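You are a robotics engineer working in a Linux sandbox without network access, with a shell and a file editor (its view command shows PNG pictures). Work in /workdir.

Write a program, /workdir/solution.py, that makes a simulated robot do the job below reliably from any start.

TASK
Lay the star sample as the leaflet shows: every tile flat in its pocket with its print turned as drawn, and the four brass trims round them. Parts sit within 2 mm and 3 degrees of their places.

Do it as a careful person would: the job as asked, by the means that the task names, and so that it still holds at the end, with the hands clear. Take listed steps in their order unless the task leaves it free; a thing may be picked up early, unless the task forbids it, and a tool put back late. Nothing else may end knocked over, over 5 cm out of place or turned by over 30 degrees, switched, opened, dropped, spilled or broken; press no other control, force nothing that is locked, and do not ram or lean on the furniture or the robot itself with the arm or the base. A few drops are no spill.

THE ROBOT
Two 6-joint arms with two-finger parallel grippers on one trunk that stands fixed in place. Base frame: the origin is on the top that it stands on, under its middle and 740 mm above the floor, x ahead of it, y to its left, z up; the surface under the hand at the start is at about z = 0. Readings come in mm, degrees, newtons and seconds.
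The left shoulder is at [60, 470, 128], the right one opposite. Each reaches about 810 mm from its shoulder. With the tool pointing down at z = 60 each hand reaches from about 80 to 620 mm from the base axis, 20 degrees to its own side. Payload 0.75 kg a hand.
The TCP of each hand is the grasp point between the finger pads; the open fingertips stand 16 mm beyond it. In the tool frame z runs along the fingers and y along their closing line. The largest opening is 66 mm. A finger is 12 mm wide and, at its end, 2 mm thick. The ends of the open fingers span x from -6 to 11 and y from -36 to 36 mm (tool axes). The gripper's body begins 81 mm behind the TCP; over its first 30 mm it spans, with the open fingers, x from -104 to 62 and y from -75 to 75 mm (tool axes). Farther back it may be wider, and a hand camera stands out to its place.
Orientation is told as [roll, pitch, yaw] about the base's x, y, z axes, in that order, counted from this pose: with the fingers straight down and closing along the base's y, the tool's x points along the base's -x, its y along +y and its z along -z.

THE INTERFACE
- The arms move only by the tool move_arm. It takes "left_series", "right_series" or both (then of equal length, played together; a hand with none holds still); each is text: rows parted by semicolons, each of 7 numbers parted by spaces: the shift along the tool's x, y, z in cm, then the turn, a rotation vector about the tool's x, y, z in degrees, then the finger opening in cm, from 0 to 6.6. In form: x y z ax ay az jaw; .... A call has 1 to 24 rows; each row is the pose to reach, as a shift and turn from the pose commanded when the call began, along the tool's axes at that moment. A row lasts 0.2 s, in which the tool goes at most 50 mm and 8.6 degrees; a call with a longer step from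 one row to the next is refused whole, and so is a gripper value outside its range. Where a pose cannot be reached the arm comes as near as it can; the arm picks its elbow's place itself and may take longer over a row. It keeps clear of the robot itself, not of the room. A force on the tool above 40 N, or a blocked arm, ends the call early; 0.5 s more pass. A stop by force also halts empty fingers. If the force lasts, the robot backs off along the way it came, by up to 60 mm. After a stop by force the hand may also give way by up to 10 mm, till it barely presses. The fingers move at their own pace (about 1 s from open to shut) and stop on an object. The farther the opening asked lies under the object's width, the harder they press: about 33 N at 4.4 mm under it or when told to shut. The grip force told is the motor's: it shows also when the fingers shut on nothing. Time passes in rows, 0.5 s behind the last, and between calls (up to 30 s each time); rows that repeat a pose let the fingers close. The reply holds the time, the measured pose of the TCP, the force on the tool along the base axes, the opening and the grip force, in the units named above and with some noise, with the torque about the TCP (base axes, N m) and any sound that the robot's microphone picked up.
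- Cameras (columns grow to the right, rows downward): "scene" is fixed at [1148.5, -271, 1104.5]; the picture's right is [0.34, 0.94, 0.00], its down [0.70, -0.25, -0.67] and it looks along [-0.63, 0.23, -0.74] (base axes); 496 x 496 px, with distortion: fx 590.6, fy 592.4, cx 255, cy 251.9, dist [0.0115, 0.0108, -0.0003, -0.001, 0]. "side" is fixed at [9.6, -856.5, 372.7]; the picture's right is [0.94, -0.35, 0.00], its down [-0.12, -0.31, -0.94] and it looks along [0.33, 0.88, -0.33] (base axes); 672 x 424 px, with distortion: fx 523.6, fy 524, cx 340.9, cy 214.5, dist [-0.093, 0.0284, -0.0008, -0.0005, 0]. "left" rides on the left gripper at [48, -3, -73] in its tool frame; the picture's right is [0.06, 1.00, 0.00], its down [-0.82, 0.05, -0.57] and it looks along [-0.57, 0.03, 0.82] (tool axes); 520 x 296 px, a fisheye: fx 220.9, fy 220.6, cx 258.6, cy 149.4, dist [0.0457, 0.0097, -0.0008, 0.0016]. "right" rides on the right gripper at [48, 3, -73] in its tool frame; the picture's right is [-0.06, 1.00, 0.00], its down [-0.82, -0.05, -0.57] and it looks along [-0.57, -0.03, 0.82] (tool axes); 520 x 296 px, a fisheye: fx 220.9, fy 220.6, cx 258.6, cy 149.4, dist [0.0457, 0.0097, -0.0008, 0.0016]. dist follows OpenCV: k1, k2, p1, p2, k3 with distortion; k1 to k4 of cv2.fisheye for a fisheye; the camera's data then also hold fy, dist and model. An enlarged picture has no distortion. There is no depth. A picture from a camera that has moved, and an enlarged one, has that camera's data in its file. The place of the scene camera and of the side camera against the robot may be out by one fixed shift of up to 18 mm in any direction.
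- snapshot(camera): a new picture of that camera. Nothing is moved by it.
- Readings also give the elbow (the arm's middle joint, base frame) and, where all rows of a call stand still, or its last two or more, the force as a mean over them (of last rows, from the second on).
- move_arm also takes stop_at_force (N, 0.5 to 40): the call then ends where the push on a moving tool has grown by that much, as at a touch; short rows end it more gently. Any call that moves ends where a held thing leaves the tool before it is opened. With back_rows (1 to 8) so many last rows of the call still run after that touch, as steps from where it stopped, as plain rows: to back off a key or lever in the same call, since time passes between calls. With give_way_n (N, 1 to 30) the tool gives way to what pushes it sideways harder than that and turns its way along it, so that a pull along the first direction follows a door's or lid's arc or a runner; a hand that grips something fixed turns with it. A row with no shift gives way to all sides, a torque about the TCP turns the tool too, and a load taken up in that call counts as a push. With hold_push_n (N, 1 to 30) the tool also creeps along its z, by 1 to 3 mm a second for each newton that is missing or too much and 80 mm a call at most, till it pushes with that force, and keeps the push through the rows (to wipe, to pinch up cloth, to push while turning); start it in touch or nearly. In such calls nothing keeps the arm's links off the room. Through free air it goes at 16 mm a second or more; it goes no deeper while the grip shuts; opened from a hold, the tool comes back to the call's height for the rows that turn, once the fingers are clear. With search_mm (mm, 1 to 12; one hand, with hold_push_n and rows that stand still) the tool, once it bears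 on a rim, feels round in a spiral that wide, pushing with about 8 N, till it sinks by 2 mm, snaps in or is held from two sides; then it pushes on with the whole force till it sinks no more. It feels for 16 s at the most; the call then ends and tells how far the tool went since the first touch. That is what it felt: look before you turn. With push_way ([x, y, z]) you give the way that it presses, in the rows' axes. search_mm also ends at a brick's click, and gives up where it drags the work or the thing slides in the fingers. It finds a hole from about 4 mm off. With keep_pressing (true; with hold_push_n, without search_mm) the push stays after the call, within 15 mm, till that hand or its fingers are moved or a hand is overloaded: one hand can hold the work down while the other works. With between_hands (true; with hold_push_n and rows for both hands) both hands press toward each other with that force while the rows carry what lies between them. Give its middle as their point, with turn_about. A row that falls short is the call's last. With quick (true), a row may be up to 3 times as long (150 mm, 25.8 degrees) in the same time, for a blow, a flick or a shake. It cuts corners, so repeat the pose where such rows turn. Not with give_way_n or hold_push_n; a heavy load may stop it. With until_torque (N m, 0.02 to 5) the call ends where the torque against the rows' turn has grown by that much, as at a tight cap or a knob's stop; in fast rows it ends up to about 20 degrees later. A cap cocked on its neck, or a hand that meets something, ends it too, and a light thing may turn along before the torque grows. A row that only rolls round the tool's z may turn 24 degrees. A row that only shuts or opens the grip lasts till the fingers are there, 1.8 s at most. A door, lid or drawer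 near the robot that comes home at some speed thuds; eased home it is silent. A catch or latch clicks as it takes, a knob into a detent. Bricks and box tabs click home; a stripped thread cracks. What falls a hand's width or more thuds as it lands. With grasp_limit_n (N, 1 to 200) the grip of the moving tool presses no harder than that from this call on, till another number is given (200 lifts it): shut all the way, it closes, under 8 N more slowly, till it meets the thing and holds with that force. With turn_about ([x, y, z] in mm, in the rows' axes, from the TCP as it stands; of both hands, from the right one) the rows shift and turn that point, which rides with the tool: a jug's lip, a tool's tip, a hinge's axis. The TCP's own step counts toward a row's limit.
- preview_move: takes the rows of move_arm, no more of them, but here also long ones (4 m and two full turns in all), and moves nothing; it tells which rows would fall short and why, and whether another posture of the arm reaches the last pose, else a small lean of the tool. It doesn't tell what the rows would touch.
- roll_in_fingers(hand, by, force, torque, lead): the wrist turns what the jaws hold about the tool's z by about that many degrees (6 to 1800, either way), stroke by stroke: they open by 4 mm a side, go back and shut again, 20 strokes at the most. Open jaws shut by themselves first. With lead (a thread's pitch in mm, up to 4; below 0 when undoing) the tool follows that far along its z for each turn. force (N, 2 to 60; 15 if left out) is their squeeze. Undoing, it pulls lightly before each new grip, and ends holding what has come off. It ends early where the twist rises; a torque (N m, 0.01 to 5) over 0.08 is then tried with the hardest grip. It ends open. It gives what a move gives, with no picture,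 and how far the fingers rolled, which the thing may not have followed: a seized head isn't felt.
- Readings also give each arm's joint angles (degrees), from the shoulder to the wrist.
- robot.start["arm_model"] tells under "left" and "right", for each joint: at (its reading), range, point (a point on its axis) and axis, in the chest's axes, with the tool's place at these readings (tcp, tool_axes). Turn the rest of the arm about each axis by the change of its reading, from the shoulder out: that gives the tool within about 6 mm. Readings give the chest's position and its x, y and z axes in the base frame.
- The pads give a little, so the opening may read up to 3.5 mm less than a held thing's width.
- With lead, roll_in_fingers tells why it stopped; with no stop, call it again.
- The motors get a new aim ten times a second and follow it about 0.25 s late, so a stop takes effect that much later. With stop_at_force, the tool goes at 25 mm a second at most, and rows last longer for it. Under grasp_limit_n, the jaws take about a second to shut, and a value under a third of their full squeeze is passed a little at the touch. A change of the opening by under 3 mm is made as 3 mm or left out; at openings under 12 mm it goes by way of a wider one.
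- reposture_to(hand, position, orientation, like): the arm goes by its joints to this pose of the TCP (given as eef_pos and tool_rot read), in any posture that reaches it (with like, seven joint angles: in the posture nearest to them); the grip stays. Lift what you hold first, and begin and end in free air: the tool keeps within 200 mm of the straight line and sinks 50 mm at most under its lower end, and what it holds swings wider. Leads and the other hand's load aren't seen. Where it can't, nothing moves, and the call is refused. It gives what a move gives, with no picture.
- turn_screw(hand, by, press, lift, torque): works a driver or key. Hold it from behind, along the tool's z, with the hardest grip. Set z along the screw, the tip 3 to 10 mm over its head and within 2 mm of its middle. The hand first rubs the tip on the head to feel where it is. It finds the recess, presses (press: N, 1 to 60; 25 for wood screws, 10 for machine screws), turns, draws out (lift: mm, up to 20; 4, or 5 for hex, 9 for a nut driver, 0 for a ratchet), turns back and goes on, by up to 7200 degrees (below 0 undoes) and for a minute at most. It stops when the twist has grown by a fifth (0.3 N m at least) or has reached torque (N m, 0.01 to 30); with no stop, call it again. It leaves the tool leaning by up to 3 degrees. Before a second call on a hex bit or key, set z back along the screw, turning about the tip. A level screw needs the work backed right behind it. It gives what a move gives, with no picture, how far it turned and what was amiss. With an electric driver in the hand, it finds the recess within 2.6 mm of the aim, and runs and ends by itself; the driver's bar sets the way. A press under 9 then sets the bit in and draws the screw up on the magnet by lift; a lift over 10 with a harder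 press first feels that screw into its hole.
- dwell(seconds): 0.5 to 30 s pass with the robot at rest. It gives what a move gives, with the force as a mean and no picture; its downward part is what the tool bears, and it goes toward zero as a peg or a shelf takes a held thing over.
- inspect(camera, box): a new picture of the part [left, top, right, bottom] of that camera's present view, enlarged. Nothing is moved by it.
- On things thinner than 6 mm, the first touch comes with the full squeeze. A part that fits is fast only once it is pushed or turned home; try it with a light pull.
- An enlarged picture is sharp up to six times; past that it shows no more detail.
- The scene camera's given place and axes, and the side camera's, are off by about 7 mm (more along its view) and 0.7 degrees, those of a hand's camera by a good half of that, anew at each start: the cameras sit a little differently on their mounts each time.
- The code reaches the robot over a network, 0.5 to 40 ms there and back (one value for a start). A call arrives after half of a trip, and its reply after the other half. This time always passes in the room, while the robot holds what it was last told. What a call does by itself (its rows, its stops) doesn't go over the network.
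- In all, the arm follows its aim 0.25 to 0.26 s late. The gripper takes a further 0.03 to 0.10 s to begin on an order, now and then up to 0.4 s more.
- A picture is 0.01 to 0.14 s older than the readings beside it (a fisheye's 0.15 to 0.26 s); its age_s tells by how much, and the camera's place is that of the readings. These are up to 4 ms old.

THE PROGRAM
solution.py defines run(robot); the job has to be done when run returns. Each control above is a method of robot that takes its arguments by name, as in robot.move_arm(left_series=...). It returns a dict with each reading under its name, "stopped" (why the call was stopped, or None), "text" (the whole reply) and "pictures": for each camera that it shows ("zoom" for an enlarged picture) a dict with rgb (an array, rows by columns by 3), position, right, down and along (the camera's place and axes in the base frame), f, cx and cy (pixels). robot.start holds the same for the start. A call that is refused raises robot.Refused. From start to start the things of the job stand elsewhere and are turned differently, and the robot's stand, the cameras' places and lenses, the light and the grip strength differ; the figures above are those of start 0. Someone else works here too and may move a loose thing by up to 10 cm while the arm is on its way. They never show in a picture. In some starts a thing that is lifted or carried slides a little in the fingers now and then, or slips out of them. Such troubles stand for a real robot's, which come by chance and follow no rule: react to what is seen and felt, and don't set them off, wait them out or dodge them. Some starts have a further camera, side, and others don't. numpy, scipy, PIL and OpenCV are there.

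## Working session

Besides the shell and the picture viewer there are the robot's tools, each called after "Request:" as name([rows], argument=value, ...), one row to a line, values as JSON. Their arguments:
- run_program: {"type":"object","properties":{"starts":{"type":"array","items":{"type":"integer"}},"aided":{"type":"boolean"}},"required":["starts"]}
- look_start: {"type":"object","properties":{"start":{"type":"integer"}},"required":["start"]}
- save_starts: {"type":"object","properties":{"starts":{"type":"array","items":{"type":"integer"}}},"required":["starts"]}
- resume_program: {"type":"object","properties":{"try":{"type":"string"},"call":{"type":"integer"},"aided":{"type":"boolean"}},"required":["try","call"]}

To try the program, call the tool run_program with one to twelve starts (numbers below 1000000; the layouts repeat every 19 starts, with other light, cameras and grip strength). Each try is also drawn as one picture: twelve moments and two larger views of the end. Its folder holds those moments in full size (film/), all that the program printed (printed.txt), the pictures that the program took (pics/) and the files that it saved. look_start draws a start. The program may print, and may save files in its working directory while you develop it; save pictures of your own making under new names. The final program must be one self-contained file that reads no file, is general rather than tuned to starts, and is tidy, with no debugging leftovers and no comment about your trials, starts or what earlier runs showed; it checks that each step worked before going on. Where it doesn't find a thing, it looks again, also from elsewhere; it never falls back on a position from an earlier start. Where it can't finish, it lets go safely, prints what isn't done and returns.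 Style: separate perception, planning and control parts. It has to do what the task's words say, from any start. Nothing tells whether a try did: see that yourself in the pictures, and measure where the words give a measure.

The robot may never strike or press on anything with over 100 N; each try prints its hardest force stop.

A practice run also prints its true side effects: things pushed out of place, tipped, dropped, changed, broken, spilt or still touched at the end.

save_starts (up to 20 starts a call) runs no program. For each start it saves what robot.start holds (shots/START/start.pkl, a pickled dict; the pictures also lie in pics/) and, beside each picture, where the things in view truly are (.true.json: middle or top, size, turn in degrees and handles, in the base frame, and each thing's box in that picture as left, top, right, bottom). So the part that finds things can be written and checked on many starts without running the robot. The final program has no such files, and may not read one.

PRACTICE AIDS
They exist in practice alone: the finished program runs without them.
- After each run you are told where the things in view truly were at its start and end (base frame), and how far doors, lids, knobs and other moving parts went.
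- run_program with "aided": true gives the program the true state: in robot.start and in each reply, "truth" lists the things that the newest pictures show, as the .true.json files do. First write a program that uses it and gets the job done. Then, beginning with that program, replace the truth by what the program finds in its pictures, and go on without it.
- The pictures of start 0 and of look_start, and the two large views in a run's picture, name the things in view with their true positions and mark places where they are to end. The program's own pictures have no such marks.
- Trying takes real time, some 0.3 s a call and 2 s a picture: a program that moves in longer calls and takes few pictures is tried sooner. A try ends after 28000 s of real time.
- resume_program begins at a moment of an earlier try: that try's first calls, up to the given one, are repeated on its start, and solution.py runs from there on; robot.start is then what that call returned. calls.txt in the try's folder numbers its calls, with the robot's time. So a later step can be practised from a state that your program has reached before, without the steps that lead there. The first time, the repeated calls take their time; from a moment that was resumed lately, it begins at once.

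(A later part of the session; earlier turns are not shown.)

Request:
run_program(starts=[19,23,27,33,34,35])

```text
start 19: the program ran to its end; ended at 924 s after 643 calls; force stops 0; side effects: none; picture: runs/027_start19/film.png
truly, at the start (base frame, mm): tile setting grid middle [318.0, 17.0, 10.0], turned -90.0 degrees; point tile middle [237.0, 222.0, 18.0], turned 179.0 degrees; point tile middle [309.0, 221.0, 18.0], turned 0.0 degrees; point tile middle [381.0, 219.0, 18.0], turned 176.0 degrees; corner tile middle [453.0, 218.0, 18.0], turned 1.0 degrees; point tile middle [238.0, 300.0, 18.0], turned -91.0 degrees; centre tile middle [310.0, 299.0, 18.0], turned 91.0 degrees; centre tile middle [382.0, 297.0, 18.0], turned -177.0 degrees; centre tile middle [454.0, 296.0, 18.0], turned 87.0 degrees; point tile middle [232.0, -167.0, 18.0], turned -30.0 degrees; point tile middle [304.0, -192.0, 18.0], turned 89.0 degrees; corner tile middle [376.0, -192.0, 18.0], turned 178.0 degrees; corner tile middle [448.0, -192.0, 18.0], turned 92.0 degrees; centre tile middle [232.0, -270.0, 18.0], turned 177.0 degrees; point tile middle [304.0, -270.0, 18.0], turned 180.0 degrees; corner tile middle [376.0, -270.0, 18.0], turned 87.0 degrees
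truly, at the end (base frame, mm): tile setting grid middle [318.0, 17.0, 10.0], turned -90.0 degrees; point tile middle [291.0, 96.0, 20.0], turned 0.0 degrees; point tile middle [239.0, 42.0, 20.0], turned -180.0 degrees; point tile middle [344.0, 96.0, 20.0], turned 91.0 degrees; corner tile middle [397.0, 97.0, 20.0], turned 1.0 degrees; point tile middle [398.0, 44.0, 20.0], turned -90.0 degrees; centre tile middle [345.0, 43.0, 20.0], turned 0.0 degrees; centre tile middle [292.0, 43.0, 20.0], turned 91.0 degrees; centre tile middle [293.0, -9.0, 20.0], turned -180.0 degrees; point tile middle [293.0, -63.0, 20.0], turned -90.0 degrees; point tile middle [346.0, -63.0, 20.0], turned -180.0 degrees; corner tile middle [240.0, -63.0, 20.0], turned 0.0 degrees; corner tile middle [239.0, 95.0, 20.0], turned -180.0 degrees; centre tile middle [345.0, -10.0, 20.0], turned -89.0 degrees; point tile middle [398.0, -9.0, 20.0], turned 0.0 degrees; corner tile middle [399.0, -62.0, 20.0], turned -90.0 degrees
[438] MISHAP the hand has come down on something
Mishap: the hand has come down on something
[450] FOUND ('trim', array([346.29, 365.46,  19.6 ]), -1, 0)
The sample is laid.
cpu 38 s, sim 924 s, calls 644, pictures 268

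start 23: the program ran to its end; ended at 1076 s after 829 calls; force stops 0; side effects: none; picture: runs/027_start23/film.png
truly, at the start (base frame, mm): tile setting grid middle [335.0, -40.0, 10.0], turned -90.0 degrees; point tile middle [230.0, 146.0, 18.0], turned 51.0 degrees; point tile middle [304.0, 162.0, 18.0], turned 1.0 degrees; point tile middle [376.0, 162.0, 18.0], turned 177.0 degrees; corner tile middle [448.0, 162.0, 18.0], turned 2.0 degrees; point tile middle [232.0, 240.0, 18.0], turned -90.0 degrees; centre tile middle [304.0, 240.0, 18.0], turned 93.0 degrees; centre tile middle [376.0, 240.0, 18.0], turned -176.0 degrees; centre tile middle [448.0, 240.0, 18.0], turned 88.0 degrees; point tile middle [232.0, -242.0, 18.0], turned 0.0 degrees; point tile middle [304.0, -242.0, 18.0], turned 89.0 degrees; corner tile middle [376.0, -242.0, 18.0], turned 178.0 degrees; corner tile middle [448.0, -242.0, 18.0], turned 92.0 degrees; centre tile middle [232.0, -320.0, 18.0], turned 177.0 degrees; point tile middle [304.0, -320.0, 18.0], turned 180.0 degrees; corner tile middle [376.0, -320.0, 18.0], turned 87.0 degrees
truly, at the end (base frame, mm): tile setting grid middle [335.0, -40.0, 10.0], turned -90.0 degrees; point tile middle [414.0, -14.0, 20.0], turned -90.0 degrees; point tile middle [309.0, 39.0, 20.0], turned 0.0 degrees; point tile middle [256.0, -13.0, 20.0], turned 179.0 degrees; corner tile middle [414.0, 40.0, 20.0], turned 0.0 degrees; point tile middle [361.0, 39.0, 20.0], turned 91.0 degrees; centre tile middle [362.0, -14.0, 20.0], turned 0.0 degrees; centre tile middle [308.0, -14.0, 20.0], turned 90.0 degrees; centre tile middle [309.0, -67.0, 20.0], turned -180.0 degrees; point tile middle [255.0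, -66.0, 20.0], turned 90.0 degrees; point tile middle [308.0, -120.0, 20.0], turned -90.0 degrees; corner tile middle [256.0, 39.0, 20.0], turned 0.0 degrees; corner tile middle [415.0, -119.0, 20.0], turned 0.0 degrees; centre tile middle [361.0, -66.0, 20.0], turned -89.0 degrees; point tile middle [415.0, -67.0, 20.0], turned 0.0 degrees; corner tile middle [255.0, -120.0, 20.0], turned -90.0 degrees
[626] NOT SEATED
[669] NOT SEATED
[718] NOT SEATED
[757] NOT SEATED
The sample is laid.
cpu 55 s, sim 1076 s, calls 830, pictures 364

start 27: the program ran to its end; ended at 850 s after 601 calls; force stops 0; side effects: none; picture: runs/027_start27/film.png
truly, at the start (base frame, mm): tile setting grid middle [311.0, 5.0, 10.0], turned -89.0 degrees; point tile middle [226.0, 200.0, 18.0], turned -58.0 degrees; point tile middle [304.0, 212.0, 18.0], turned 1.0 degrees; point tile middle [376.0, 212.0, 18.0], turned 177.0 degrees; corner tile middle [448.0, 212.0, 18.0], turned 2.0 degrees; point tile middle [232.0, 290.0, 18.0], turned -90.0 degrees; centre tile middle [304.0, 290.0, 18.0], turned 93.0 degrees; centre tile middle [376.0, 290.0, 18.0], turned -176.0 degrees; centre tile middle [448.0, 290.0, 18.0], turned 88.0 degrees; point tile middle [232.0, -192.0, 18.0], turned 0.0 degrees; point tile middle [304.0, -192.0, 18.0], turned 89.0 degrees; corner tile middle [376.0, -192.0, 18.0], turned 178.0 degrees; corner tile middle [448.0, -192.0, 18.0], turned 92.0 degrees; centre tile middle [218.0, -268.0, 18.0], turned 171.0 degrees; point tile middle [304.0, -270.0, 18.0], turned 180.0 degrees; corner tile middle [376.0, -270.0, 18.0], turned 87.0 degrees
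truly, at the end (base frame, mm): tile setting grid middle [311.0, 5.0, 10.0], turned -89.0 degrees; point tile middle [390.0, 34.0, 20.0], turned -89.0 degrees; point tile middle [283.0, 84.0, 20.0], turned 1.0 degrees; point tile middle [336.0, 85.0, 20.0], turned 92.0 degrees; corner tile middle [388.0, 86.0, 20.0], turned 2.0 degrees; point tile middle [230.0, 29.0, 20.0], turned -178.0 degrees; centre tile middle [285.0, -22.0, 20.0], turned -179.0 degrees; centre tile middle [337.0, 32.0, 20.0], turned 1.0 degrees; centre tile middle [284.0, 31.0, 20.0], turned 91.0 degrees; point tile middle [286.0, -75.0, 20.0], turned -89.0 degrees; point tile middle [339.0, -74.0, 20.0], turned -179.0 degrees; corner tile middle [392.0, -73.0, 20.0], turned -178.0 degrees; corner tile middle [233.0, -76.0, 20.0], turned 1.0 degrees; centre tile middle [337.0, -21.0, 20.0], turned -89.0 degrees; point tile middle [232.0, -24.0, 20.0], turned 91.0 degrees; corner tile middle [229.0, 83.0, 20.0], turned 1.0 degrees
The sample is laid.
cpu 35 s, sim 850 s, calls 602, pictures 253

start 33: the program ran to its end; ended at 896 s after 619 calls; force stops 0; side effects: none; picture: runs/027_start33/film.png
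truly, at the start (base frame, mm): tile setting grid middle [319.0, 1.0, 10.0], turned -92.0 degrees; point tile middle [232.0, 212.0, 18.0], turned -180.0 degrees; point tile middle [301.0, 196.0, 18.0], turned -103.0 degrees; point tile middle [376.0, 212.0, 18.0], turned 177.0 degrees; corner tile middle [450.0, 193.0, 18.0], turned -52.0 degrees; point tile middle [232.0, 290.0, 18.0], turned -90.0 degrees; centre tile middle [314.0, 305.0, 18.0], turned -2.0 degrees; centre tile middle [379.0, 300.0, 18.0], turned -94.0 degrees; centre tile middle [448.0, 290.0, 18.0], turned 88.0 degrees; point tile middle [232.0, -192.0, 18.0], turned 0.0 degrees; point tile middle [304.0, -192.0, 18.0], turned 89.0 degrees; corner tile middle [376.0, -192.0, 18.0], turned 178.0 degrees; corner tile middle [448.0, -192.0, 18.0], turned 92.0 degrees; centre tile middle [232.0, -270.0, 18.0], turned 177.0 degrees; point tile middle [304.0, -270.0, 18.0], turned 180.0 degrees; corner tile middle [376.0, -270.0, 18.0], turned 87.0 degrees
truly, at the end (base frame, mm): tile setting grid middle [319.0, 1.0, 10.0], turned -92.0 degrees; point tile middle [347.0, 79.0, 20.0], turned 88.0 degrees; point tile middle [240.0, 31.0, 20.0], turned 178.0 degrees; point tile middle [295.0, 81.0, 20.0], turned -2.0 degrees; corner tile middle [400.0, 78.0, 20.0], turned -92.0 degrees; point tile middle [399.0, 25.0, 20.0], turned -92.0 degrees; centre tile middle [293.0, 29.0, 20.0], turned 88.0 degrees; centre tile middle [291.0, -24.0, 20.0], turned 179.0 degrees; centre tile middle [346.0, 27.0, 20.0], turned -2.0 degrees; point tile middle [290.0, -77.0, 20.0], turned -92.0 degrees; point tile middle [398.0, -28.0, 20.0], turned -2.0 degrees; corner tile middle [396.0, -81.0, 20.0], turned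 178.0 degrees; corner tile middle [237.0, -76.0, 20.0], turned -2.0 degrees; centre tile middle [344.0, -26.0, 20.0], turned -91.0 degrees; point tile middle [239.0, -23.0, 20.0], turned 88.0 degrees; corner tile middle [242.0, 83.0, 20.0], turned -2.0 degrees
[270] MISHAP a point part is not where it was
Mishap: a point part is not where it was
[276] FOUND ('point', array([256.12, 301.13,  17.52]), 174, 0)
The sample is laid.
cpu 37 s, sim 896 s, calls 620, pictures 260

start 34: the program ran to its end; ended at 853 s after 606 calls; force stops 0; side effects: none; picture: runs/027_start34/film.png
truly, at the start (base frame, mm): tile setting grid middle [320.0, 61.0, 10.0], turned -93.0 degrees; point tile middle [232.0, 262.0, 18.0], turned -180.0 degrees; point tile middle [304.0, 262.0, 18.0], turned 1.0 degrees; point tile middle [376.0, 262.0, 18.0], turned 177.0 degrees; corner tile middle [448.0, 262.0, 18.0], turned 2.0 degrees; point tile middle [232.0, 340.0, 18.0], turned -90.0 degrees; centre tile middle [304.0, 340.0, 18.0], turned 93.0 degrees; centre tile middle [376.0, 340.0, 18.0], turned -176.0 degrees; centre tile middle [448.0, 340.0, 18.0], turned 88.0 degrees; point tile middle [232.0, -142.0, 18.0], turned 0.0 degrees; point tile middle [304.0, -142.0, 18.0], turned 89.0 degrees; corner tile middle [376.0, -142.0, 18.0], turned 178.0 degrees; corner tile middle [448.0, -142.0, 18.0], turned 92.0 degrees; centre tile middle [232.0, -220.0, 18.0], turned 177.0 degrees; point tile middle [304.0, -220.0, 18.0], turned 180.0 degrees; corner tile middle [376.0, -220.0, 18.0], turned 87.0 degrees
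truly, at the end (base frame, mm): tile setting grid middle [320.0, 61.0, 10.0], turned -93.0 degrees; point tile middle [242.0, 92.0, 20.0], turned 176.0 degrees; point tile middle [401.0, 83.0, 20.0], turned -93.0 degrees; point tile middle [351.0, 138.0, 20.0], turned 87.0 degrees; corner tile middle [404.0, 135.0, 20.0], turned 177.0 degrees; point tile middle [298.0, 141.0, 20.0], turned -3.0 degrees; centre tile middle [348.0, 85.0, 20.0], turned -3.0 degrees; centre tile middle [295.0, 88.0, 20.0], turned 87.0 degrees; centre tile middle [345.0, 32.0, 20.0], turned -93.0 degrees; point tile middle [289.0, -17.0, 20.0], turned -93.0 degrees; point tile middle [342.0, -20.0, 20.0], turned 177.0 degrees; corner tile middle [236.0, -14.0, 20.0], turned -4.0 degrees; corner tile middle [246.0, 145.0, 20.0], turned 177.0 degrees; centre tile middle [292.0, 36.0, 20.0], turned 177.0 degrees; point tile middle [398.0, 30.0, 20.0], turned -3.0 degrees; corner tile middle [395.0, -23.0, 20.0], turned -94.0 degrees
[178] MISHAP a point part is not where it was
Mishap: a point part is not where it was
[183] FOUND ('point', array([ 256.25, -212.2 ,   19.83]), -180, 1)
The sample is laid.
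cpu 37 s, sim 853 s, calls 607, pictures 259

start 35: the program ran to its end; ended at 914 s after 611 calls; force stops 0; side effects: none; picture: runs/027_start35/film.png
truly, at the start (base frame, mm): tile setting grid middle [339.0, -33.0, 10.0], turned -90.0 degrees; point tile middle [232.0, 162.0, 18.0], turned -180.0 degrees; point tile middle [304.0, 162.0, 18.0], turned 1.0 degrees; point tile middle [376.0, 162.0, 18.0], turned 177.0 degrees; corner tile middle [448.0, 162.0, 18.0], turned 2.0 degrees; point tile middle [232.0, 240.0, 18.0], turned -90.0 degrees; centre tile middle [304.0, 240.0, 18.0], turned 93.0 degrees; centre tile middle [376.0, 240.0, 18.0], turned -176.0 degrees; centre tile middle [448.0, 240.0, 18.0], turned 88.0 degrees; point tile middle [232.0, -242.0, 18.0], turned 0.0 degrees; point tile middle [304.0, -242.0, 18.0], turned 89.0 degrees; corner tile middle [376.0, -242.0, 18.0], turned 178.0 degrees; corner tile middle [448.0, -242.0, 18.0], turned 92.0 degrees; centre tile middle [232.0, -320.0, 18.0], turned 177.0 degrees; point tile middle [304.0, -320.0, 18.0], turned 180.0 degrees; corner tile middle [376.0, -320.0, 18.0], turned 87.0 degrees
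truly, at the end (base frame, mm): tile setting grid middle [339.0, -33.0, 10.0], turned -90.0 degrees; point tile middle [313.0, 47.0, 20.0], turned 0.0 degrees; point tile middle [418.0, -7.0, 20.0], turned -90.0 degrees; point tile middle [259.0, -7.0, 20.0], turned -180.0 degrees; corner tile middle [418.0, 46.0, 20.0], turned 0.0 degrees; point tile middle [365.0, 46.0, 20.0], turned 90.0 degrees; centre tile middle [312.0, -59.0, 20.0], turned -180.0 degrees; centre tile middle [313.0, -7.0, 20.0], turned 90.0 degrees; centre tile middle [365.0, -7.0, 20.0], turned 0.0 degrees; point tile middle [312.0, -113.0, 20.0], turned -89.0 degrees; point tile middle [259.0, -59.0, 20.0], turned 90.0 degrees; corner tile middle [260.0, -113.0, 20.0], turned 0.0 degrees; corner tile middle [418.0, -113.0, 20.0], turned 0.0 degrees; centre tile middle [365.0, -60.0, 20.0], turned -90.0 degrees; point tile middle [419.0, -60.0, 20.0], turned 0.0 degrees; corner tile middle [259.0, 46.0, 20.0], turned -90.0 degrees
[579] DOUBT the corner tile of step 5 at (80, 80) mm from the grid's middle
The sample is laid.
cpu 36 s, sim 914 s, calls 612, pictures 252
```

```bash
cd /workdir; ls; ls runs | tail -20; wc -l src/*.py; cat dev/tr.sh dev/b.sh dev/audit.py
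```

```text
__pycache__
dev
pics
runs
shots
solution.py
src
start0
view
023_start6
024_start11
024_start12
024_start3
024_start6
024_start7
024_start9
025_start19
025_start20
025_start21
025_start23
025_start27
025_start32
026_start0
027_start19
027_start23
027_start27
027_start33
027_start34
027_start35
  114 src/a_common.py
  193 src/b_shapes.py
  233 src/c_fit.py
  223 src/d_find.py
  108 src/e_kin.py
  234 src/f_plan.py
  177 src/g_arm.py
  261 src/h_bench.py
  235 src/i_hands.py
  174 src/j_job.py
 1952 total
#!/bin/bash
# per trim try: grasp, last misses, misfit
for r in "$@"; do echo == $r; awk '/the trim of step/{on=1; print $1,$4,$10,$11,$(NF-10),$(NF-9),$(NF-8),$(NF-7),$(NF-6),$(NF-3); n=0; next} on&&/miss/{last=$0; n++} on&&/gripped/{g=$0; n=0} on&&/misfit|MISHAP/{sub(/.*gripped/,"",g); sub(/\].*/,"",g); sub(/.*miss/,"",last); sub(/seen.*/,"",last); sub(/grid.*/,""); $1=$2=$3=""; print "    grip" g, "n=" n, last, $0; on=0}' /workdir/runs/$r/dbg.txt | sed 's/  */ /g; s/\[ /[/g; s/ \]/]/g' | paste - - | cut -c1-220 | head -${N:-8}; done
#!/bin/sh
cd /workdir/dev; cat ../src/[a-z]_*.py "$@" wrap.py > ../solution.py; python3 -m py_compile ../solution.py

def audit(job):
    b = job.bench
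    for k, slot in enumerate(s for s in b.slots if s.kind == 'trim' and s.part):
        place = b.grid.pose @ slot.pose
        try:
            choices = []
            for arm in b.busy_first:
                for lean in (0, 10, -10, 18):
                    tool = tool_pose(carry(place, (0, -112, 130)), yaw_of(place) + 90, lean) @ pose(-CAMERA_PLACE)
                    choices.append((strain(arm, tool) + abs(lean) / 5 + (arm is not b.busy), arm, tool))
            arm, tool = cheapest(choices)
            view = b.view_from(arm, tool); b.sight_grid(arm, view, 1.5); n = view.number
            u = arm.robot.snapshot(camera=arm.side)['pictures'][arm.side]
            d = view.in_camera(carry(place, (0, 0, 18))); r = np.hypot(d[0], d[1]); th = np.arctan2(r, d[2]); px = np.array([u['cx'], u['cy']]) + u['f'] * th * d[:2] / r
            box = tuple(int(v) for v in (*(px - 40), *(px + 40))); arm.look(box)
            dbg('audit', k, n, REC.npic - 1)
        except Exception as e: dbg('audit failed', k, repr(e))
    b.use(None)
_finish = Job.finish
def finish(self):
    _finish(self)
    if len(self.open_slots()) < 4: audit(self)
Job.finish = finish
```

```bash
cd /workdir; cat src/a_common.py src/b_shapes.py src/c_fit.py
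```

```text
"""Lay the star sample: sixteen tiles into the setting grid, then the four brass trims round them.

The arms are soft and their readings are degrees off, so every grasp and every setting-down is steered
by the hand's own camera: edge models of the grid, the parts and the fingers are fitted to each picture.
Lengths are in mm, angles in degrees; a pose is a 4 x 4 matrix, a twist a shift and a rotation vector.
"""
import copy
import itertools

import cv2
import numpy as np
from scipy.optimize import least_squares, linear_sum_assignment
from scipy.spatial.transform import Rotation

# ======================================================================================================
# Geometry
# ======================================================================================================

TOOL_DOWN, UP = np.diag([-1.0, 1.0, -1.0]), np.array([0.0, 0.0, 1.0])


def pose(position=(0, 0, 0), turn=(0, 0, 0)):
    """The pose with this position and this rotation vector."""
    result = np.eye(4)
    result[:3, :3] = cv2.Rodrigues(np.radians(np.asarray(turn, float)))[0]
    result[:3, 3] = position
    return result


def frame(position, axes):
    """The pose with this position whose axes are the given columns."""
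    result = np.eye(4)
    result[:3, :3] = Rotation.from_matrix(axes).as_matrix()
    result[:3, 3] = position
    return result


def tool_pose(position, yaw=0.0, lean=0.0):
    """A tool that points down, turned by yaw and leaning about its closing line."""
    return pose(position, (0, 0, yaw)) @ frame((0, 0, 0), TOOL_DOWN) @ pose(turn=(0, lean, 0))


def inverse(a):
    return np.linalg.inv(a)


def carry(a, points):
    return np.asarray(points, float) @ a[:3, :3].T + a[:3, 3]


def twist_between(a, b):
    """The twist, in the outer axes and about a's origin, that takes a to b."""
    turn = Rotation.from_matrix(b[:3, :3] @ a[:3, :3].T).as_rotvec()
    return np.r_[b[:3, 3] - a[:3, 3], np.degrees(turn)]


def twisted(a, twist):
    result = pose(turn=twist[3:]) @ a
    result[:3, 3] = a[:3, 3] + twist[:3]
    return result


def raised(a, height):
    return pose((0, 0, height)) @ a


def backed(tool, distance):
    """The tool drawn back from what it grips, at right angles to its closing line."""
    return pose(heading(tool)[:, 2] * distance) @ tool


def yaw_of(a):
    return np.degrees(np.arctan2(a[1, 0], a[0, 0]))


def bearing(a):
    """Which way a's y axis points, seen from above."""
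    return np.degrees(np.arctan2(a[1, 1], a[0, 1]))


def heading(a):
    """The axes whose y is a's y and whose z points up as far as it can."""
    x = unit(np.cross(a[:3, 1], UP))
    return np.transpose([x, a[:3, 1], np.cross(x, a[:3, 1])])


def aligned(a, direction):
    """The pose a, turned by the least angle that lays one of its axes along the direction."""
    along = direction @ a[:3, :3]
    axis = a[:3, np.abs(along).argmax()] * np.sign(along[np.abs(along).argmax()])
    turn = np.cross(axis, direction)
    return twisted(a, np.r_[0, 0, 0, unit(turn) * np.degrees(np.arcsin(np.linalg.norm(turn)))])


def spread_of(shift, turn, axes=np.eye(3)):
    """The covariance of a pose with these standard deviations along and about the given axes."""
    both = np.kron(np.eye(2), axes)
    return both @ np.diag(np.r_[np.broadcast_to(shift, 3), np.broadcast_to(turn, 3)] ** 2.0) @ both.T


def tilt_of(a):
    """The angle between the vertical and the nearest of a's axes."""
    return np.degrees(np.arccos(min(np.abs(a[2, :3]).max(), 1)))


def wrapped(angle, period=360.0):
    return (angle + period / 2) % period - period / 2


def unit(vectors):
    vectors = np.asarray(vectors, float)
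    return vectors / (np.linalg.norm(vectors, axis=-1, keepdims=True) + 1e-12)


# ======================================================================================================
# What the things look like
# ======================================================================================================

TILE_SIDE, TILE_HEIGHT, TILE_FACE, TILE_CHAMFER = 50.0, 12.0, 24.9, 0.7
TRIM_LENGTH, TRIM_WIDTH, TRIM_HEIGHT, TRIM_RADIUS = 238.0, 12.0, 18.0, 113.5
STAR_TIP, STAR_WAIST, BOARD_TOP = 20.45, 4.67, 12.0
PITCH, FLOOR, RIB_TOP, RIM_TOP, RIM_INNER, RIM_OUTER = 53.0, 14.0, 17.9, 20.0, 120.0, 130.0
FINGERTIP, FULL_OPENING = np.array([2.7, 0.0, 16.0]), 66.0


class Shape:
    """Sample points on a thing's edges, the spots that tell its faces' colours, and its corners.

    An edge shows where exactly one of its two faces is turned to the camera; an edge with a single
    face shows whenever that face does. Its paint says what lies on its inner side. A shiny face that is
    seen at a sine under grazing only mirrors what lies round it, and counts as hidden.
    """

    def __init__(self, corners=(), grazing=0.0):
        self.corners, self.grazing = np.array(corners, float).reshape(-1, 3), grazing
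        self.point, self.along, self.inward, self.first, self.second = (np.zeros((0, 3)) for _ in range(5))
        self.paint, self.edge = np.zeros(0, "U8"), np.zeros(0, int)
        self.spots = {}

    @property
    def square(self):
        """Which points lie on edges that run along an axis."""
        return np.abs(self.along).max(1) > 0.99

    def add_edge(self, start, end, inside, paint, first, second=(0, 0, 0), step=3.0, margin=2.0):
        start, end = np.array(start, float), np.array(end, float)
        length, along = np.linalg.norm(end - start), unit(end - start)
        count = max(2, int((length - 2 * margin) / step) + 1)
        points = start + np.linspace(margin, length - margin, count)[:, None] * along
        inward = inside - start - along * np.dot(inside - start, along)
        self.point = np.vstack([self.point, points])
        for name, value in (("along", along), ("inward", unit(inward)), ("first", first), ("second", second)):
            setattr(self, name, np.vstack([getattr(self, name), np.tile(value, (count, 1))]))
        self.paint = np.append(self.paint, [paint] * count)
        self.edge = np.append(self.edge, [len(self.edge)] * count)

    def add_top(self, outline, paint, **spacing):
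        """The edges round a level, convex patch of one colour."""
        outline = np.array(outline, float)
        for start, end in zip(outline, np.roll(outline, -1, 0)):
            self.add_edge(start, end, outline.mean(0), paint, (0, 0, 1), **spacing)
        self.spots[paint] = np.vstack([outline.mean(0) + k * (outline - outline.mean(0)) for k in (0.15, 0.3, 0.45)])

    def add_bar(self, start, end, paint, **spacing):
        """The long edges of a convex bar, given by the outlines of its two ends."""
        start, end = np.array(start, float), np.array(end, float)
        middle = (start.mean(0) + end.mean(0)) / 2
        normals = unit(np.cross(np.roll(start, -1, 0) - start, end - start))
        normals *= np.sign(((start - middle) * normals).sum(1))[:, None]
        for k in range(len(start)):
            self.add_edge(start[k], end[k], middle, paint, normals[k - 1], normals[k], **spacing)


def tile_shape(kind):
    """A tile about the middle of its underside; the light half has its right angle at (+x, +y).

    The print runs down over a small chamfer, so its outline lies a little under the top.
    """
    a, b, h, low = TILE_SIDE / 2, TILE_FACE, TILE_HEIGHT, TILE_HEIGHT - TILE_CHAMFER
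    shape = Shape(list(itertools.product((-a, a), (-a, a), (0, h))))
    if kind == "corner":
        shape.add_top([(b, b, low), (-b, b, low), (-b, -b, low), (b, -b, low)], "light")
        for x, y in itertools.product((-1, 1), (-1, 1)):
            for tip in ((x * STAR_TIP, 0, h), (0, y * STAR_TIP, h)):
                shape.add_edge((x * STAR_WAIST, y * STAR_WAIST, h), tip, h * UP, "navy", UP, step=2.5, margin=3.5)
        for paint, sizes in (("light", (13, 16, 19)), ("navy", (1, 2))):
            shape.spots[paint] = np.array([(x * r, y * r, h) for x in (-1, 1) for y in (-1, 1) for r in sizes])
    else:
        shape.add_top([(b, b, low), (-b, b, low), (b, -b, low)], "light", margin=4.0)
        shape.add_top([(-b, -b, low), (b, -b, low), (-b, b, low)], "navy", margin=4.0)
        shape.point[np.abs(shape.point[:, :2].sum(1)) < 0.1, 2] = h
    return shape


def trim_shape():
    """A trim about the middle of its underside: it runs along x and has its long side at +y.

    Its chamfers show now as brass and now as a gleam, so its edges are taken to run along their middles.
    """
    def end_outline(inset):
        a, w, low, high = TRIM_LENGTH / 2 - inset, TRIM_WIDTH / 2 - inset, inset, TRIM_HEIGHT - inset
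        return np.array([(a, w, low), (a, w, high), (a - 2 * w, -w, high), (a - 2 * w, -w, low)])
    shape, end = Shape(np.vstack([end_outline(0), end_outline(0) * (-1, 1, 1)]), grazing=0.2), end_outline(0.25)
    shape.add_bar(end, end * (-1, 1, 1), "brass", step=4.0)
    for sign in (1, -1):
        outline, mitre = end * (sign, 1, 1), unit((sign, -1, 0))
        inside = np.array([sign * (TRIM_LENGTH / 2 - 1.5 * TRIM_WIDTH), 0, TRIM_HEIGHT / 2])
        for k, beside in enumerate([(0, 1, 0), (0, 0, 1), (0, -1, 0), (0, 0, -1)]):
            shape.add_edge(outline[k], outline[(k + 1) % 4], inside, "brass", mitre, beside, step=2.0)
    return shape


def grid_shape():
    """The setting grid about the middle of its underside: green ribs between the pockets and a green rim."""
    shape = Shape()
    rib = [(-1.0, FLOOR), (0.0, RIB_TOP), (1.0, FLOOR)]
    rim = [(RIM_INNER, FLOOR), (RIM_INNER, 18.0), (RIM_INNER + 2, RIM_TOP), (RIM_OUTER, RIM_TOP), (RIM_OUTER, FLOOR)]
    for order in ([0, 1, 2], [1, 0, 2]):
        for line, cell in itertools.product(range(-2, 3), range(-2, 2)):
            ends = [np.array([(line * PITCH + u, v * PITCH, z) for u, z in rib])[:, order] for v in (cell, cell + 1)]
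            shape.add_bar(*ends, "rib", step=5.0, margin=7.0)
        for sign in (1, -1):
            ends = [np.array([(sign * u, v, z) for u, z in rim])[:, order] for v in (-112, 112)]
            shape.add_bar(*ends, "rim", step=5.0)
    return shape


def finger_points(opening, sign, points):
    """Points on one finger, given from the middle of its inner end, in the tool's axes."""
    return FINGERTIP + (np.array(points, float) + (0, opening / 2, 0)) * (1, sign, 1)


def finger_shape(opening):
    """The outline of both fingers' ends as the hand's camera sees them."""
    shape = Shape()
    for sign in (1, -1):
        near, far, far_up, back, back_up, inside = finger_points(
            opening, sign, [(5, 0, 0), (-5, 0, 0), (-19, 3.8, -40), (5, 1.6, 0), (13.1, 19.2, -40), (0, 5, -20)])
        shape.add_edge(near, far, inside, "dark", (0, 0, -1), step=0.7, margin=1.5)
        shape.add_edge(far, far_up, inside, "dark", (0, 0, -1), step=2.0, margin=3.0)
        shape.add_edge(back, back_up, inside, "dark", (0, 0, -1), step=2.0)
    return shape


def finger_corners(opening):
    """The corners of convex solids round each finger and round its carriage."""
    finger = [(5, 0, 0), (-5, 0, 0), (5, 2, 0), (-5, 2, 0), (-32, 7, -76), (-32, 30, -76), (18, 7, -62), (18, 30, -62)]
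    carriage = [(x, y, z) for x, z in ((-32, -76), (18, -56)) for y in (22, 75)]
    return [finger_points(opening, sign, solid) for sign in (1, -1) for solid in (finger, carriage)]


SHAPES = {"centre": tile_shape("centre"), "point": tile_shape("point"), "corner": tile_shape("corner"),
          "trim": trim_shape(), "grid": grid_shape()}


class Thing:
    """A thing of some kind, where it is believed to be, and the covariance (spread) of that pose.

    A rough trim has only been seen as a yellow bar: which way round it lies is not known yet.
    """

    def __init__(self, kind, place, shape=None, rough=False):
        self.kind, self.pose, self.shape, self.rough = kind, place, shape or SHAPES[kind], rough
        self.spread = spread_of(6.0, 6.0)

    def carried(self, a):
        """A copy of this thing, moved by a."""
        other, both = copy.copy(self), np.kron(np.eye(2), a[:3, :3])
        other.pose, other.spread = a @ self.pose, both @ self.spread @ both.T
        return other

    def learn(self, place, spread):
        """Merge in a measured pose; returns whether it agreed with the belief, which else gives way."""
        gap = twist_between(self.pose, place)
        agrees = gap @ np.linalg.solve(self.spread + spread, gap) < 30
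        if not agrees:
            self.spread = self.spread + spread_of(3.0, 3.0)
        gain = self.spread @ np.linalg.inv(self.spread + spread)
        self.pose, self.spread = twisted(self.pose, gain @ gap), self.spread - gain @ self.spread
        return agrees

    @property
    def position(self):
        return self.pose[:3, 3]

    @property
    def corners(self):
        return carry(self.pose, self.shape.corners)

    @property
    def middle(self):
        return carry(self.pose, (self.shape.corners.min(0) + self.shape.corners.max(0)) / 2)

    @property
    def top(self):
        return self.corners[:, 2].max()

    @property
    def bottom(self):
        return self.corners[:, 2].min()

    def distance(self, points):
        """How far the nearest of the points is from the box round this thing."""
        local, corners = carry(inverse(self.pose), points), self.shape.corners
        return np.linalg.norm(local - np.clip(local, corners.min(0), corners.max(0)), axis=1).min()


# ======================================================================================================
# Perception: fitting edge models to a picture
# ======================================================================================================

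BURNT_OUT = 640.0


class View:
    """One picture of a hand's camera, with where the tool is believed to have been."""

    def __init__(self, picture, mount, tool, opening, white=(1.0, 1.0, 1.0)):
        self.rgb = cv2.GaussianBlur(picture["rgb"].astype(np.float32), (0, 0), 0.7) / np.float32(white)
        self.focus, self.middle = picture["f"], np.array([picture["cx"], picture["cy"]], float)
        self.size = np.array(self.rgb.shape[1::-1])
        self.mount, self.tool, self.opening = mount, tool, opening
        self.riders, self.landmarks = finger_corners(opening), {}

    @property
    def camera(self):
        return self.tool @ self.mount

    def in_camera(self, points):
        camera = self.camera
        return (points - camera[:3, 3]) @ camera[:3, :3]

    def project(self, points):
        local = self.in_camera(points)
        return local[..., :2] / np.maximum(local[..., 2:], 1.0) * self.focus + self.middle

    def sample(self, pixels, image=None):
        pixels = pixels.astype(np.float32)
        return cv2.remap(self.rgb if image is None else image, pixels[..., 0], pixels[..., 1], cv2.INTER_LINEAR,
                         borderMode=cv2.BORDER_REPLICATE)

    def cover(self, things, margin=4):
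        """Per pixel, the height of the highest thing that shows there; what rides on the tool is above all."""
        cover = np.zeros(self.rgb.shape[:2], np.float32)
        solids = [(corners[:, 2].max(), corners) for corners in (thing.corners for thing in things) if len(corners)]
        solids += [(1e4, carry(self.tool, corners)) for corners in self.riders]
        for height, corners in sorted(solids, key=lambda solid: solid[0]):
            corners = self.before_camera(corners)
            if len(corners) > 2:
                outline = cv2.convexHull(self.project(corners).round().astype(np.int32))
                cv2.fillConvexPoly(cover, outline, float(height))
        return cv2.dilate(cover, np.ones((2 * margin + 1,) * 2, np.uint8))

    def before_camera(self, corners, nearest=8.0):
        """The corners of that part of a convex solid which lies before the camera."""
        depth = self.in_camera(corners)[:, 2] - nearest
        cuts = [corners[i] + (corners[j] - corners[i]) * depth[i] / (depth[i] - depth[j])
                for i in np.flatnonzero(depth > 0) for j in np.flatnonzero(depth <= 0)]
        return np.vstack([corners[depth > 0], *cuts])

    def shows(self, points, cover, height):
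        """Which of the points are in the picture and not behind anything higher than height."""
        pixels = self.project(points)
        inside = (self.in_camera(points)[..., 2] > 15) & ((pixels > 4) & (pixels < self.size - 5)).all(-1)
        column, row = np.moveaxis(np.clip(pixels, 0, self.size - 1).astype(int), -1, 0)
        return inside & (cover[row, column] <= height)

    def colours(self, points, cover, height):
        """The colours of those points that show."""
        points = points[self.shows(points, cover, height)]
        return self.sample(self.project(points)[None])[0] if len(points) else np.zeros((0, 3))


def greenness(colours):
    return colours[..., 1] - colours[..., 0]


def yellowness(colours):
    return np.log((colours[..., 1] + 6) / (colours[..., 2] + 6))


def without_glare(colours):
    """Very bright colours, less the white that glare has added."""
    return np.maximum(colours - np.maximum(colours[..., 1:2] - 170, 0), 0)


def colour_change(difference):
    """The size of a difference of colours, where a change of brightness alone, as by shading, counts little."""
    return np.linalg.norm(difference - 0.7 * difference.mean(-1, keepdims=True), axis=-1)


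def edge_signals(colours, paint, face_colour):
    """Along each search line: a signal that rises into the paint, and how well each spot matches it."""
    level = colours.mean((1, 2))[:, None] + 12
    if paint in ("rib", "rim"):
        signal = 2 * greenness(colours) / level
        return signal, np.clip((2 * colours[..., 1] - 2 * colours[..., ::2].max(2)) / level / 0.2, 0.05, 1)
    if paint == "dark":
        signal = -(colours.mean(2) + 2 * np.ptp(colours, axis=2)) / level
        return signal, np.ones_like(signal)
    if paint == "brass":
        signal = yellowness(without_glare(colours))
        return signal, np.clip((signal - 0.45) / 0.3, 0.05, 1)
    signal = -1.6 * colour_change(np.log((colours + 8) / (face_colour + 8)))
    return signal, 1 / (1 + (signal / 0.25) ** 2)


class Edges:
    """Where the edges of one thing were found in a picture, searching reach pixels to either side.

    The points of one edge err alike, so together they weigh only as much as two.
    """

    def __init__(self, view, thing, cover, reach, paints=None):
        shape, turn = thing.shape, thing.pose[:3, :3]
        height = thing.top + 2.5 if len(shape.corners) else 1.0
        use = self.to_expect(view, thing, cover, height, reach) & np.isin(shape.paint, paints or shape.paint)
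        points, paint = carry(thing.pose, shape.point[use]), shape.paint[use]
        pixels = view.project(points)
        along = view.project(points + shape.along[use] @ turn.T) - pixels
        across, extent = unit(along)[:, ::-1] * (-1, 1), np.linalg.norm(along, axis=1)
        across *= np.sign(((view.project(points + shape.inward[use] @ turn.T) - pixels) * across).sum(1))[:, None]
        offset, strength = np.zeros(len(points)), np.zeros(len(points))
        for name in set(paint):
            rows = paint == name
            colour = face_colour(view, thing, name, cover, height) if name in shape.spots else 0.0
            if colour is not None:
                offset[rows], strength[rows] = self.search(view, pixels[rows], across[rows], name, colour, reach)
        found = strength > 0.03
        self.expected, self.extent = len(points), extent[found] * len(points) / max(extent.sum(), 1e-9)
        self.index = np.flatnonzero(use)[found]
        self.weight = 2 / np.maximum(np.bincount(shape.edge[use], minlength=1)[shape.edge[self.index]], 4)
        self.across, self.pixels = across[found], (pixels + offset[:, None] * across)[found]
        self.thing, self.view = thing, view

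    @staticmethod
    def to_expect(view, thing, cover, height, reach):
        """Which edge points should show.

        Brass has no edge against brass or under glare. A side in bright light is as white as the print, so a
        wide search would take its foot for its top.
        """
        shape, points = thing.shape, carry(thing.pose, thing.shape.point)
        sight = unit(view.camera[:3, 3] - points) @ thing.pose[:3, :3]
        use = ((shape.first * sight).sum(1) > shape.grazing) != ((shape.second * sight).sum(1) > shape.grazing)
        if thing.kind == "trim":
            inside = view.project(carry(thing.pose, shape.point + 3 * shape.inward))
            use, height = use & (view.sample(inside[None])[0].sum(1) < BURNT_OUT), np.maximum(points[:, 2] - 1, 0)
        if thing.kind in ("point", "corner") and reach > 5:
            use &= (shape.paint != "light") | ((shape.inward * sight).sum(1) > 0) | ~shape.square
        return use & view.shows(points, cover, height)

    @staticmethod
    def search(view, pixels, across, paint, colour, reach):
        step = 0.5 if reach < 8 else 1.0
        span = np.arange(-reach - 3, reach + 3.01, step)
        lines = pixels[:, None] + span[:, None] * across[:, None]
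        colours = np.mean([view.sample(lines + k * across[:, None, ::-1] * (-1, 1)) for k in (-3, -1, 1, 3)], 0)
        signal, match = edge_signals(colours, paint, colour)
        one = int(1 / step)
        rise = (np.roll(signal, -one, 1) - np.roll(signal, one, 1)) / 2
        score = np.minimum(rise, 0.1 + rise / 4) * np.roll(match, -2 * one, 1) / (1 + 0.5 * (span / reach) ** 2)
        score[:, np.abs(span) > reach] = -1
        rows, best = np.arange(len(pixels)), score.argmax(1)
        strength = score[rows, best]
        change = colour_change(np.roll(colours, -one, 1) - np.roll(colours, one, 1))
        for _ in range(one):
            best = best + np.argmax([change[rows, best + k] for k in (-1, 0, 1)], 0) - 1
        before, peak, after = (change[rows, best + k] for k in (-1, 0, 1))
        fraction = np.clip((before - after) / np.minimum(before - 2 * peak + after, -1e-9) / 2, -1, 1)
        return span[best] + step * fraction, strength

    def errors(self):
        """The edges' distances from the model in pixels, and how these change as the points move."""
        view = self.view
        points = carry(self.thing.pose, self.thing.shape.point[self.index])
        local = view.in_camera(points)
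        slope = np.c_[self.across, -(self.across * local[:, :2]).sum(1) / local[:, 2]] * view.focus / local[:, 2:]
        return ((view.project(points) - self.pixels) * self.across).sum(1), slope @ view.camera[:3, :3].T, points

    def in_place(self, tolerance=1.2):
        """The indices of the shape's points whose edges were found where the model has them."""
        return self.index[np.abs(self.errors()[0]) < tolerance]

    def count(self, tolerance=1.2):
        """How many edge points were found where the model has them; those that show small count less."""
        return self.extent[np.abs(self.errors()[0]) < tolerance].sum()

    def share(self, tolerance=1.2):
        return self.count(tolerance) / max(self.expected, 8)


def face_colour(view, thing, paint, cover, height):
    colours = view.colours(carry(thing.pose, thing.shape.spots[paint]), cover, height)
    return np.median(colours, 0) if len(colours) else None


def narrowing(reach):
    """Search widths in pixels, from reach down to the finest."""
    return np.geomspace(max(reach, 3.0), 2.0, int(np.log(max(reach, 3.0) / 2) / 0.45) + 2)


def fit(view, things, reaches, tool=None, free=None, others=(), paints=None):
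    """Move the view's tool and the free things till the things' edges match the picture.

    tool is the spread within which the tool may move (None: it is fixed), and free maps a thing to such
    a spread. others only hide things. Returns each thing's Edges, with the spread that is left to it.
    """
    free = free or {}
    priors = [(view.tool, spread_of(1e-3, 1e-3) if tool is None else tool), *((t.pose, free[t]) for t in free)]
    priors = [(expected, np.linalg.inv(spread)) for expected, spread in priors]
    slot = {thing: 6 * (k + 1) for k, thing in enumerate(free)}
    for reach in reaches:
        found, cover = {}, view.cover([*things, *others])
        for thing in things:
            rest = [each for each in (*things, *others) if each is not thing]
            found[thing] = Edges(view, thing, view.cover(rest, 2) if thing.kind == "trim" else cover, reach, paints)
        for scale in np.array([0.6, 0.3, 0.15, 0.15]) * reach:
            size = 6 * len(priors)
            matrix, pull = np.zeros((size, size)), np.zeros(size)
            for k, (now, (expected, spring)) in enumerate(zip([view.tool, *(t.pose for t in free)], priors)):
                matrix[6 * k:6 * k + 6, 6 * k:6 * k + 6] = spring
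                pull[6 * k:6 * k + 6] = spring @ twist_between(now, expected)
            for thing, edges in found.items():
                error, slope, points = edges.errors()
                rows = np.zeros((len(error), size))
                rows[:, :6] = -np.c_[slope, np.radians(np.cross(points - view.tool[:3, 3], slope))]
                if thing in slot:
                    rows[:, slot[thing]:slot[thing] + 6] = np.c_[slope, np.radians(np.cross(points - thing.position, slope))]
                weight = edges.weight / (1 + (error / max(scale, 0.5)) ** 2) ** 2 / max(scale, 1.0) ** 2
                matrix += rows.T @ (rows * weight[:, None])
                pull -= rows.T @ (weight * error)
            step = np.linalg.solve(matrix, pull)
            view.tool = twisted(view.tool, step[:6])
            for thing, k in slot.items():
                thing.pose = twisted(thing.pose, step[k:k + 6])
                found[thing].spread = np.linalg.inv(matrix[k:k + 6, k:k + 6])
    return found
```

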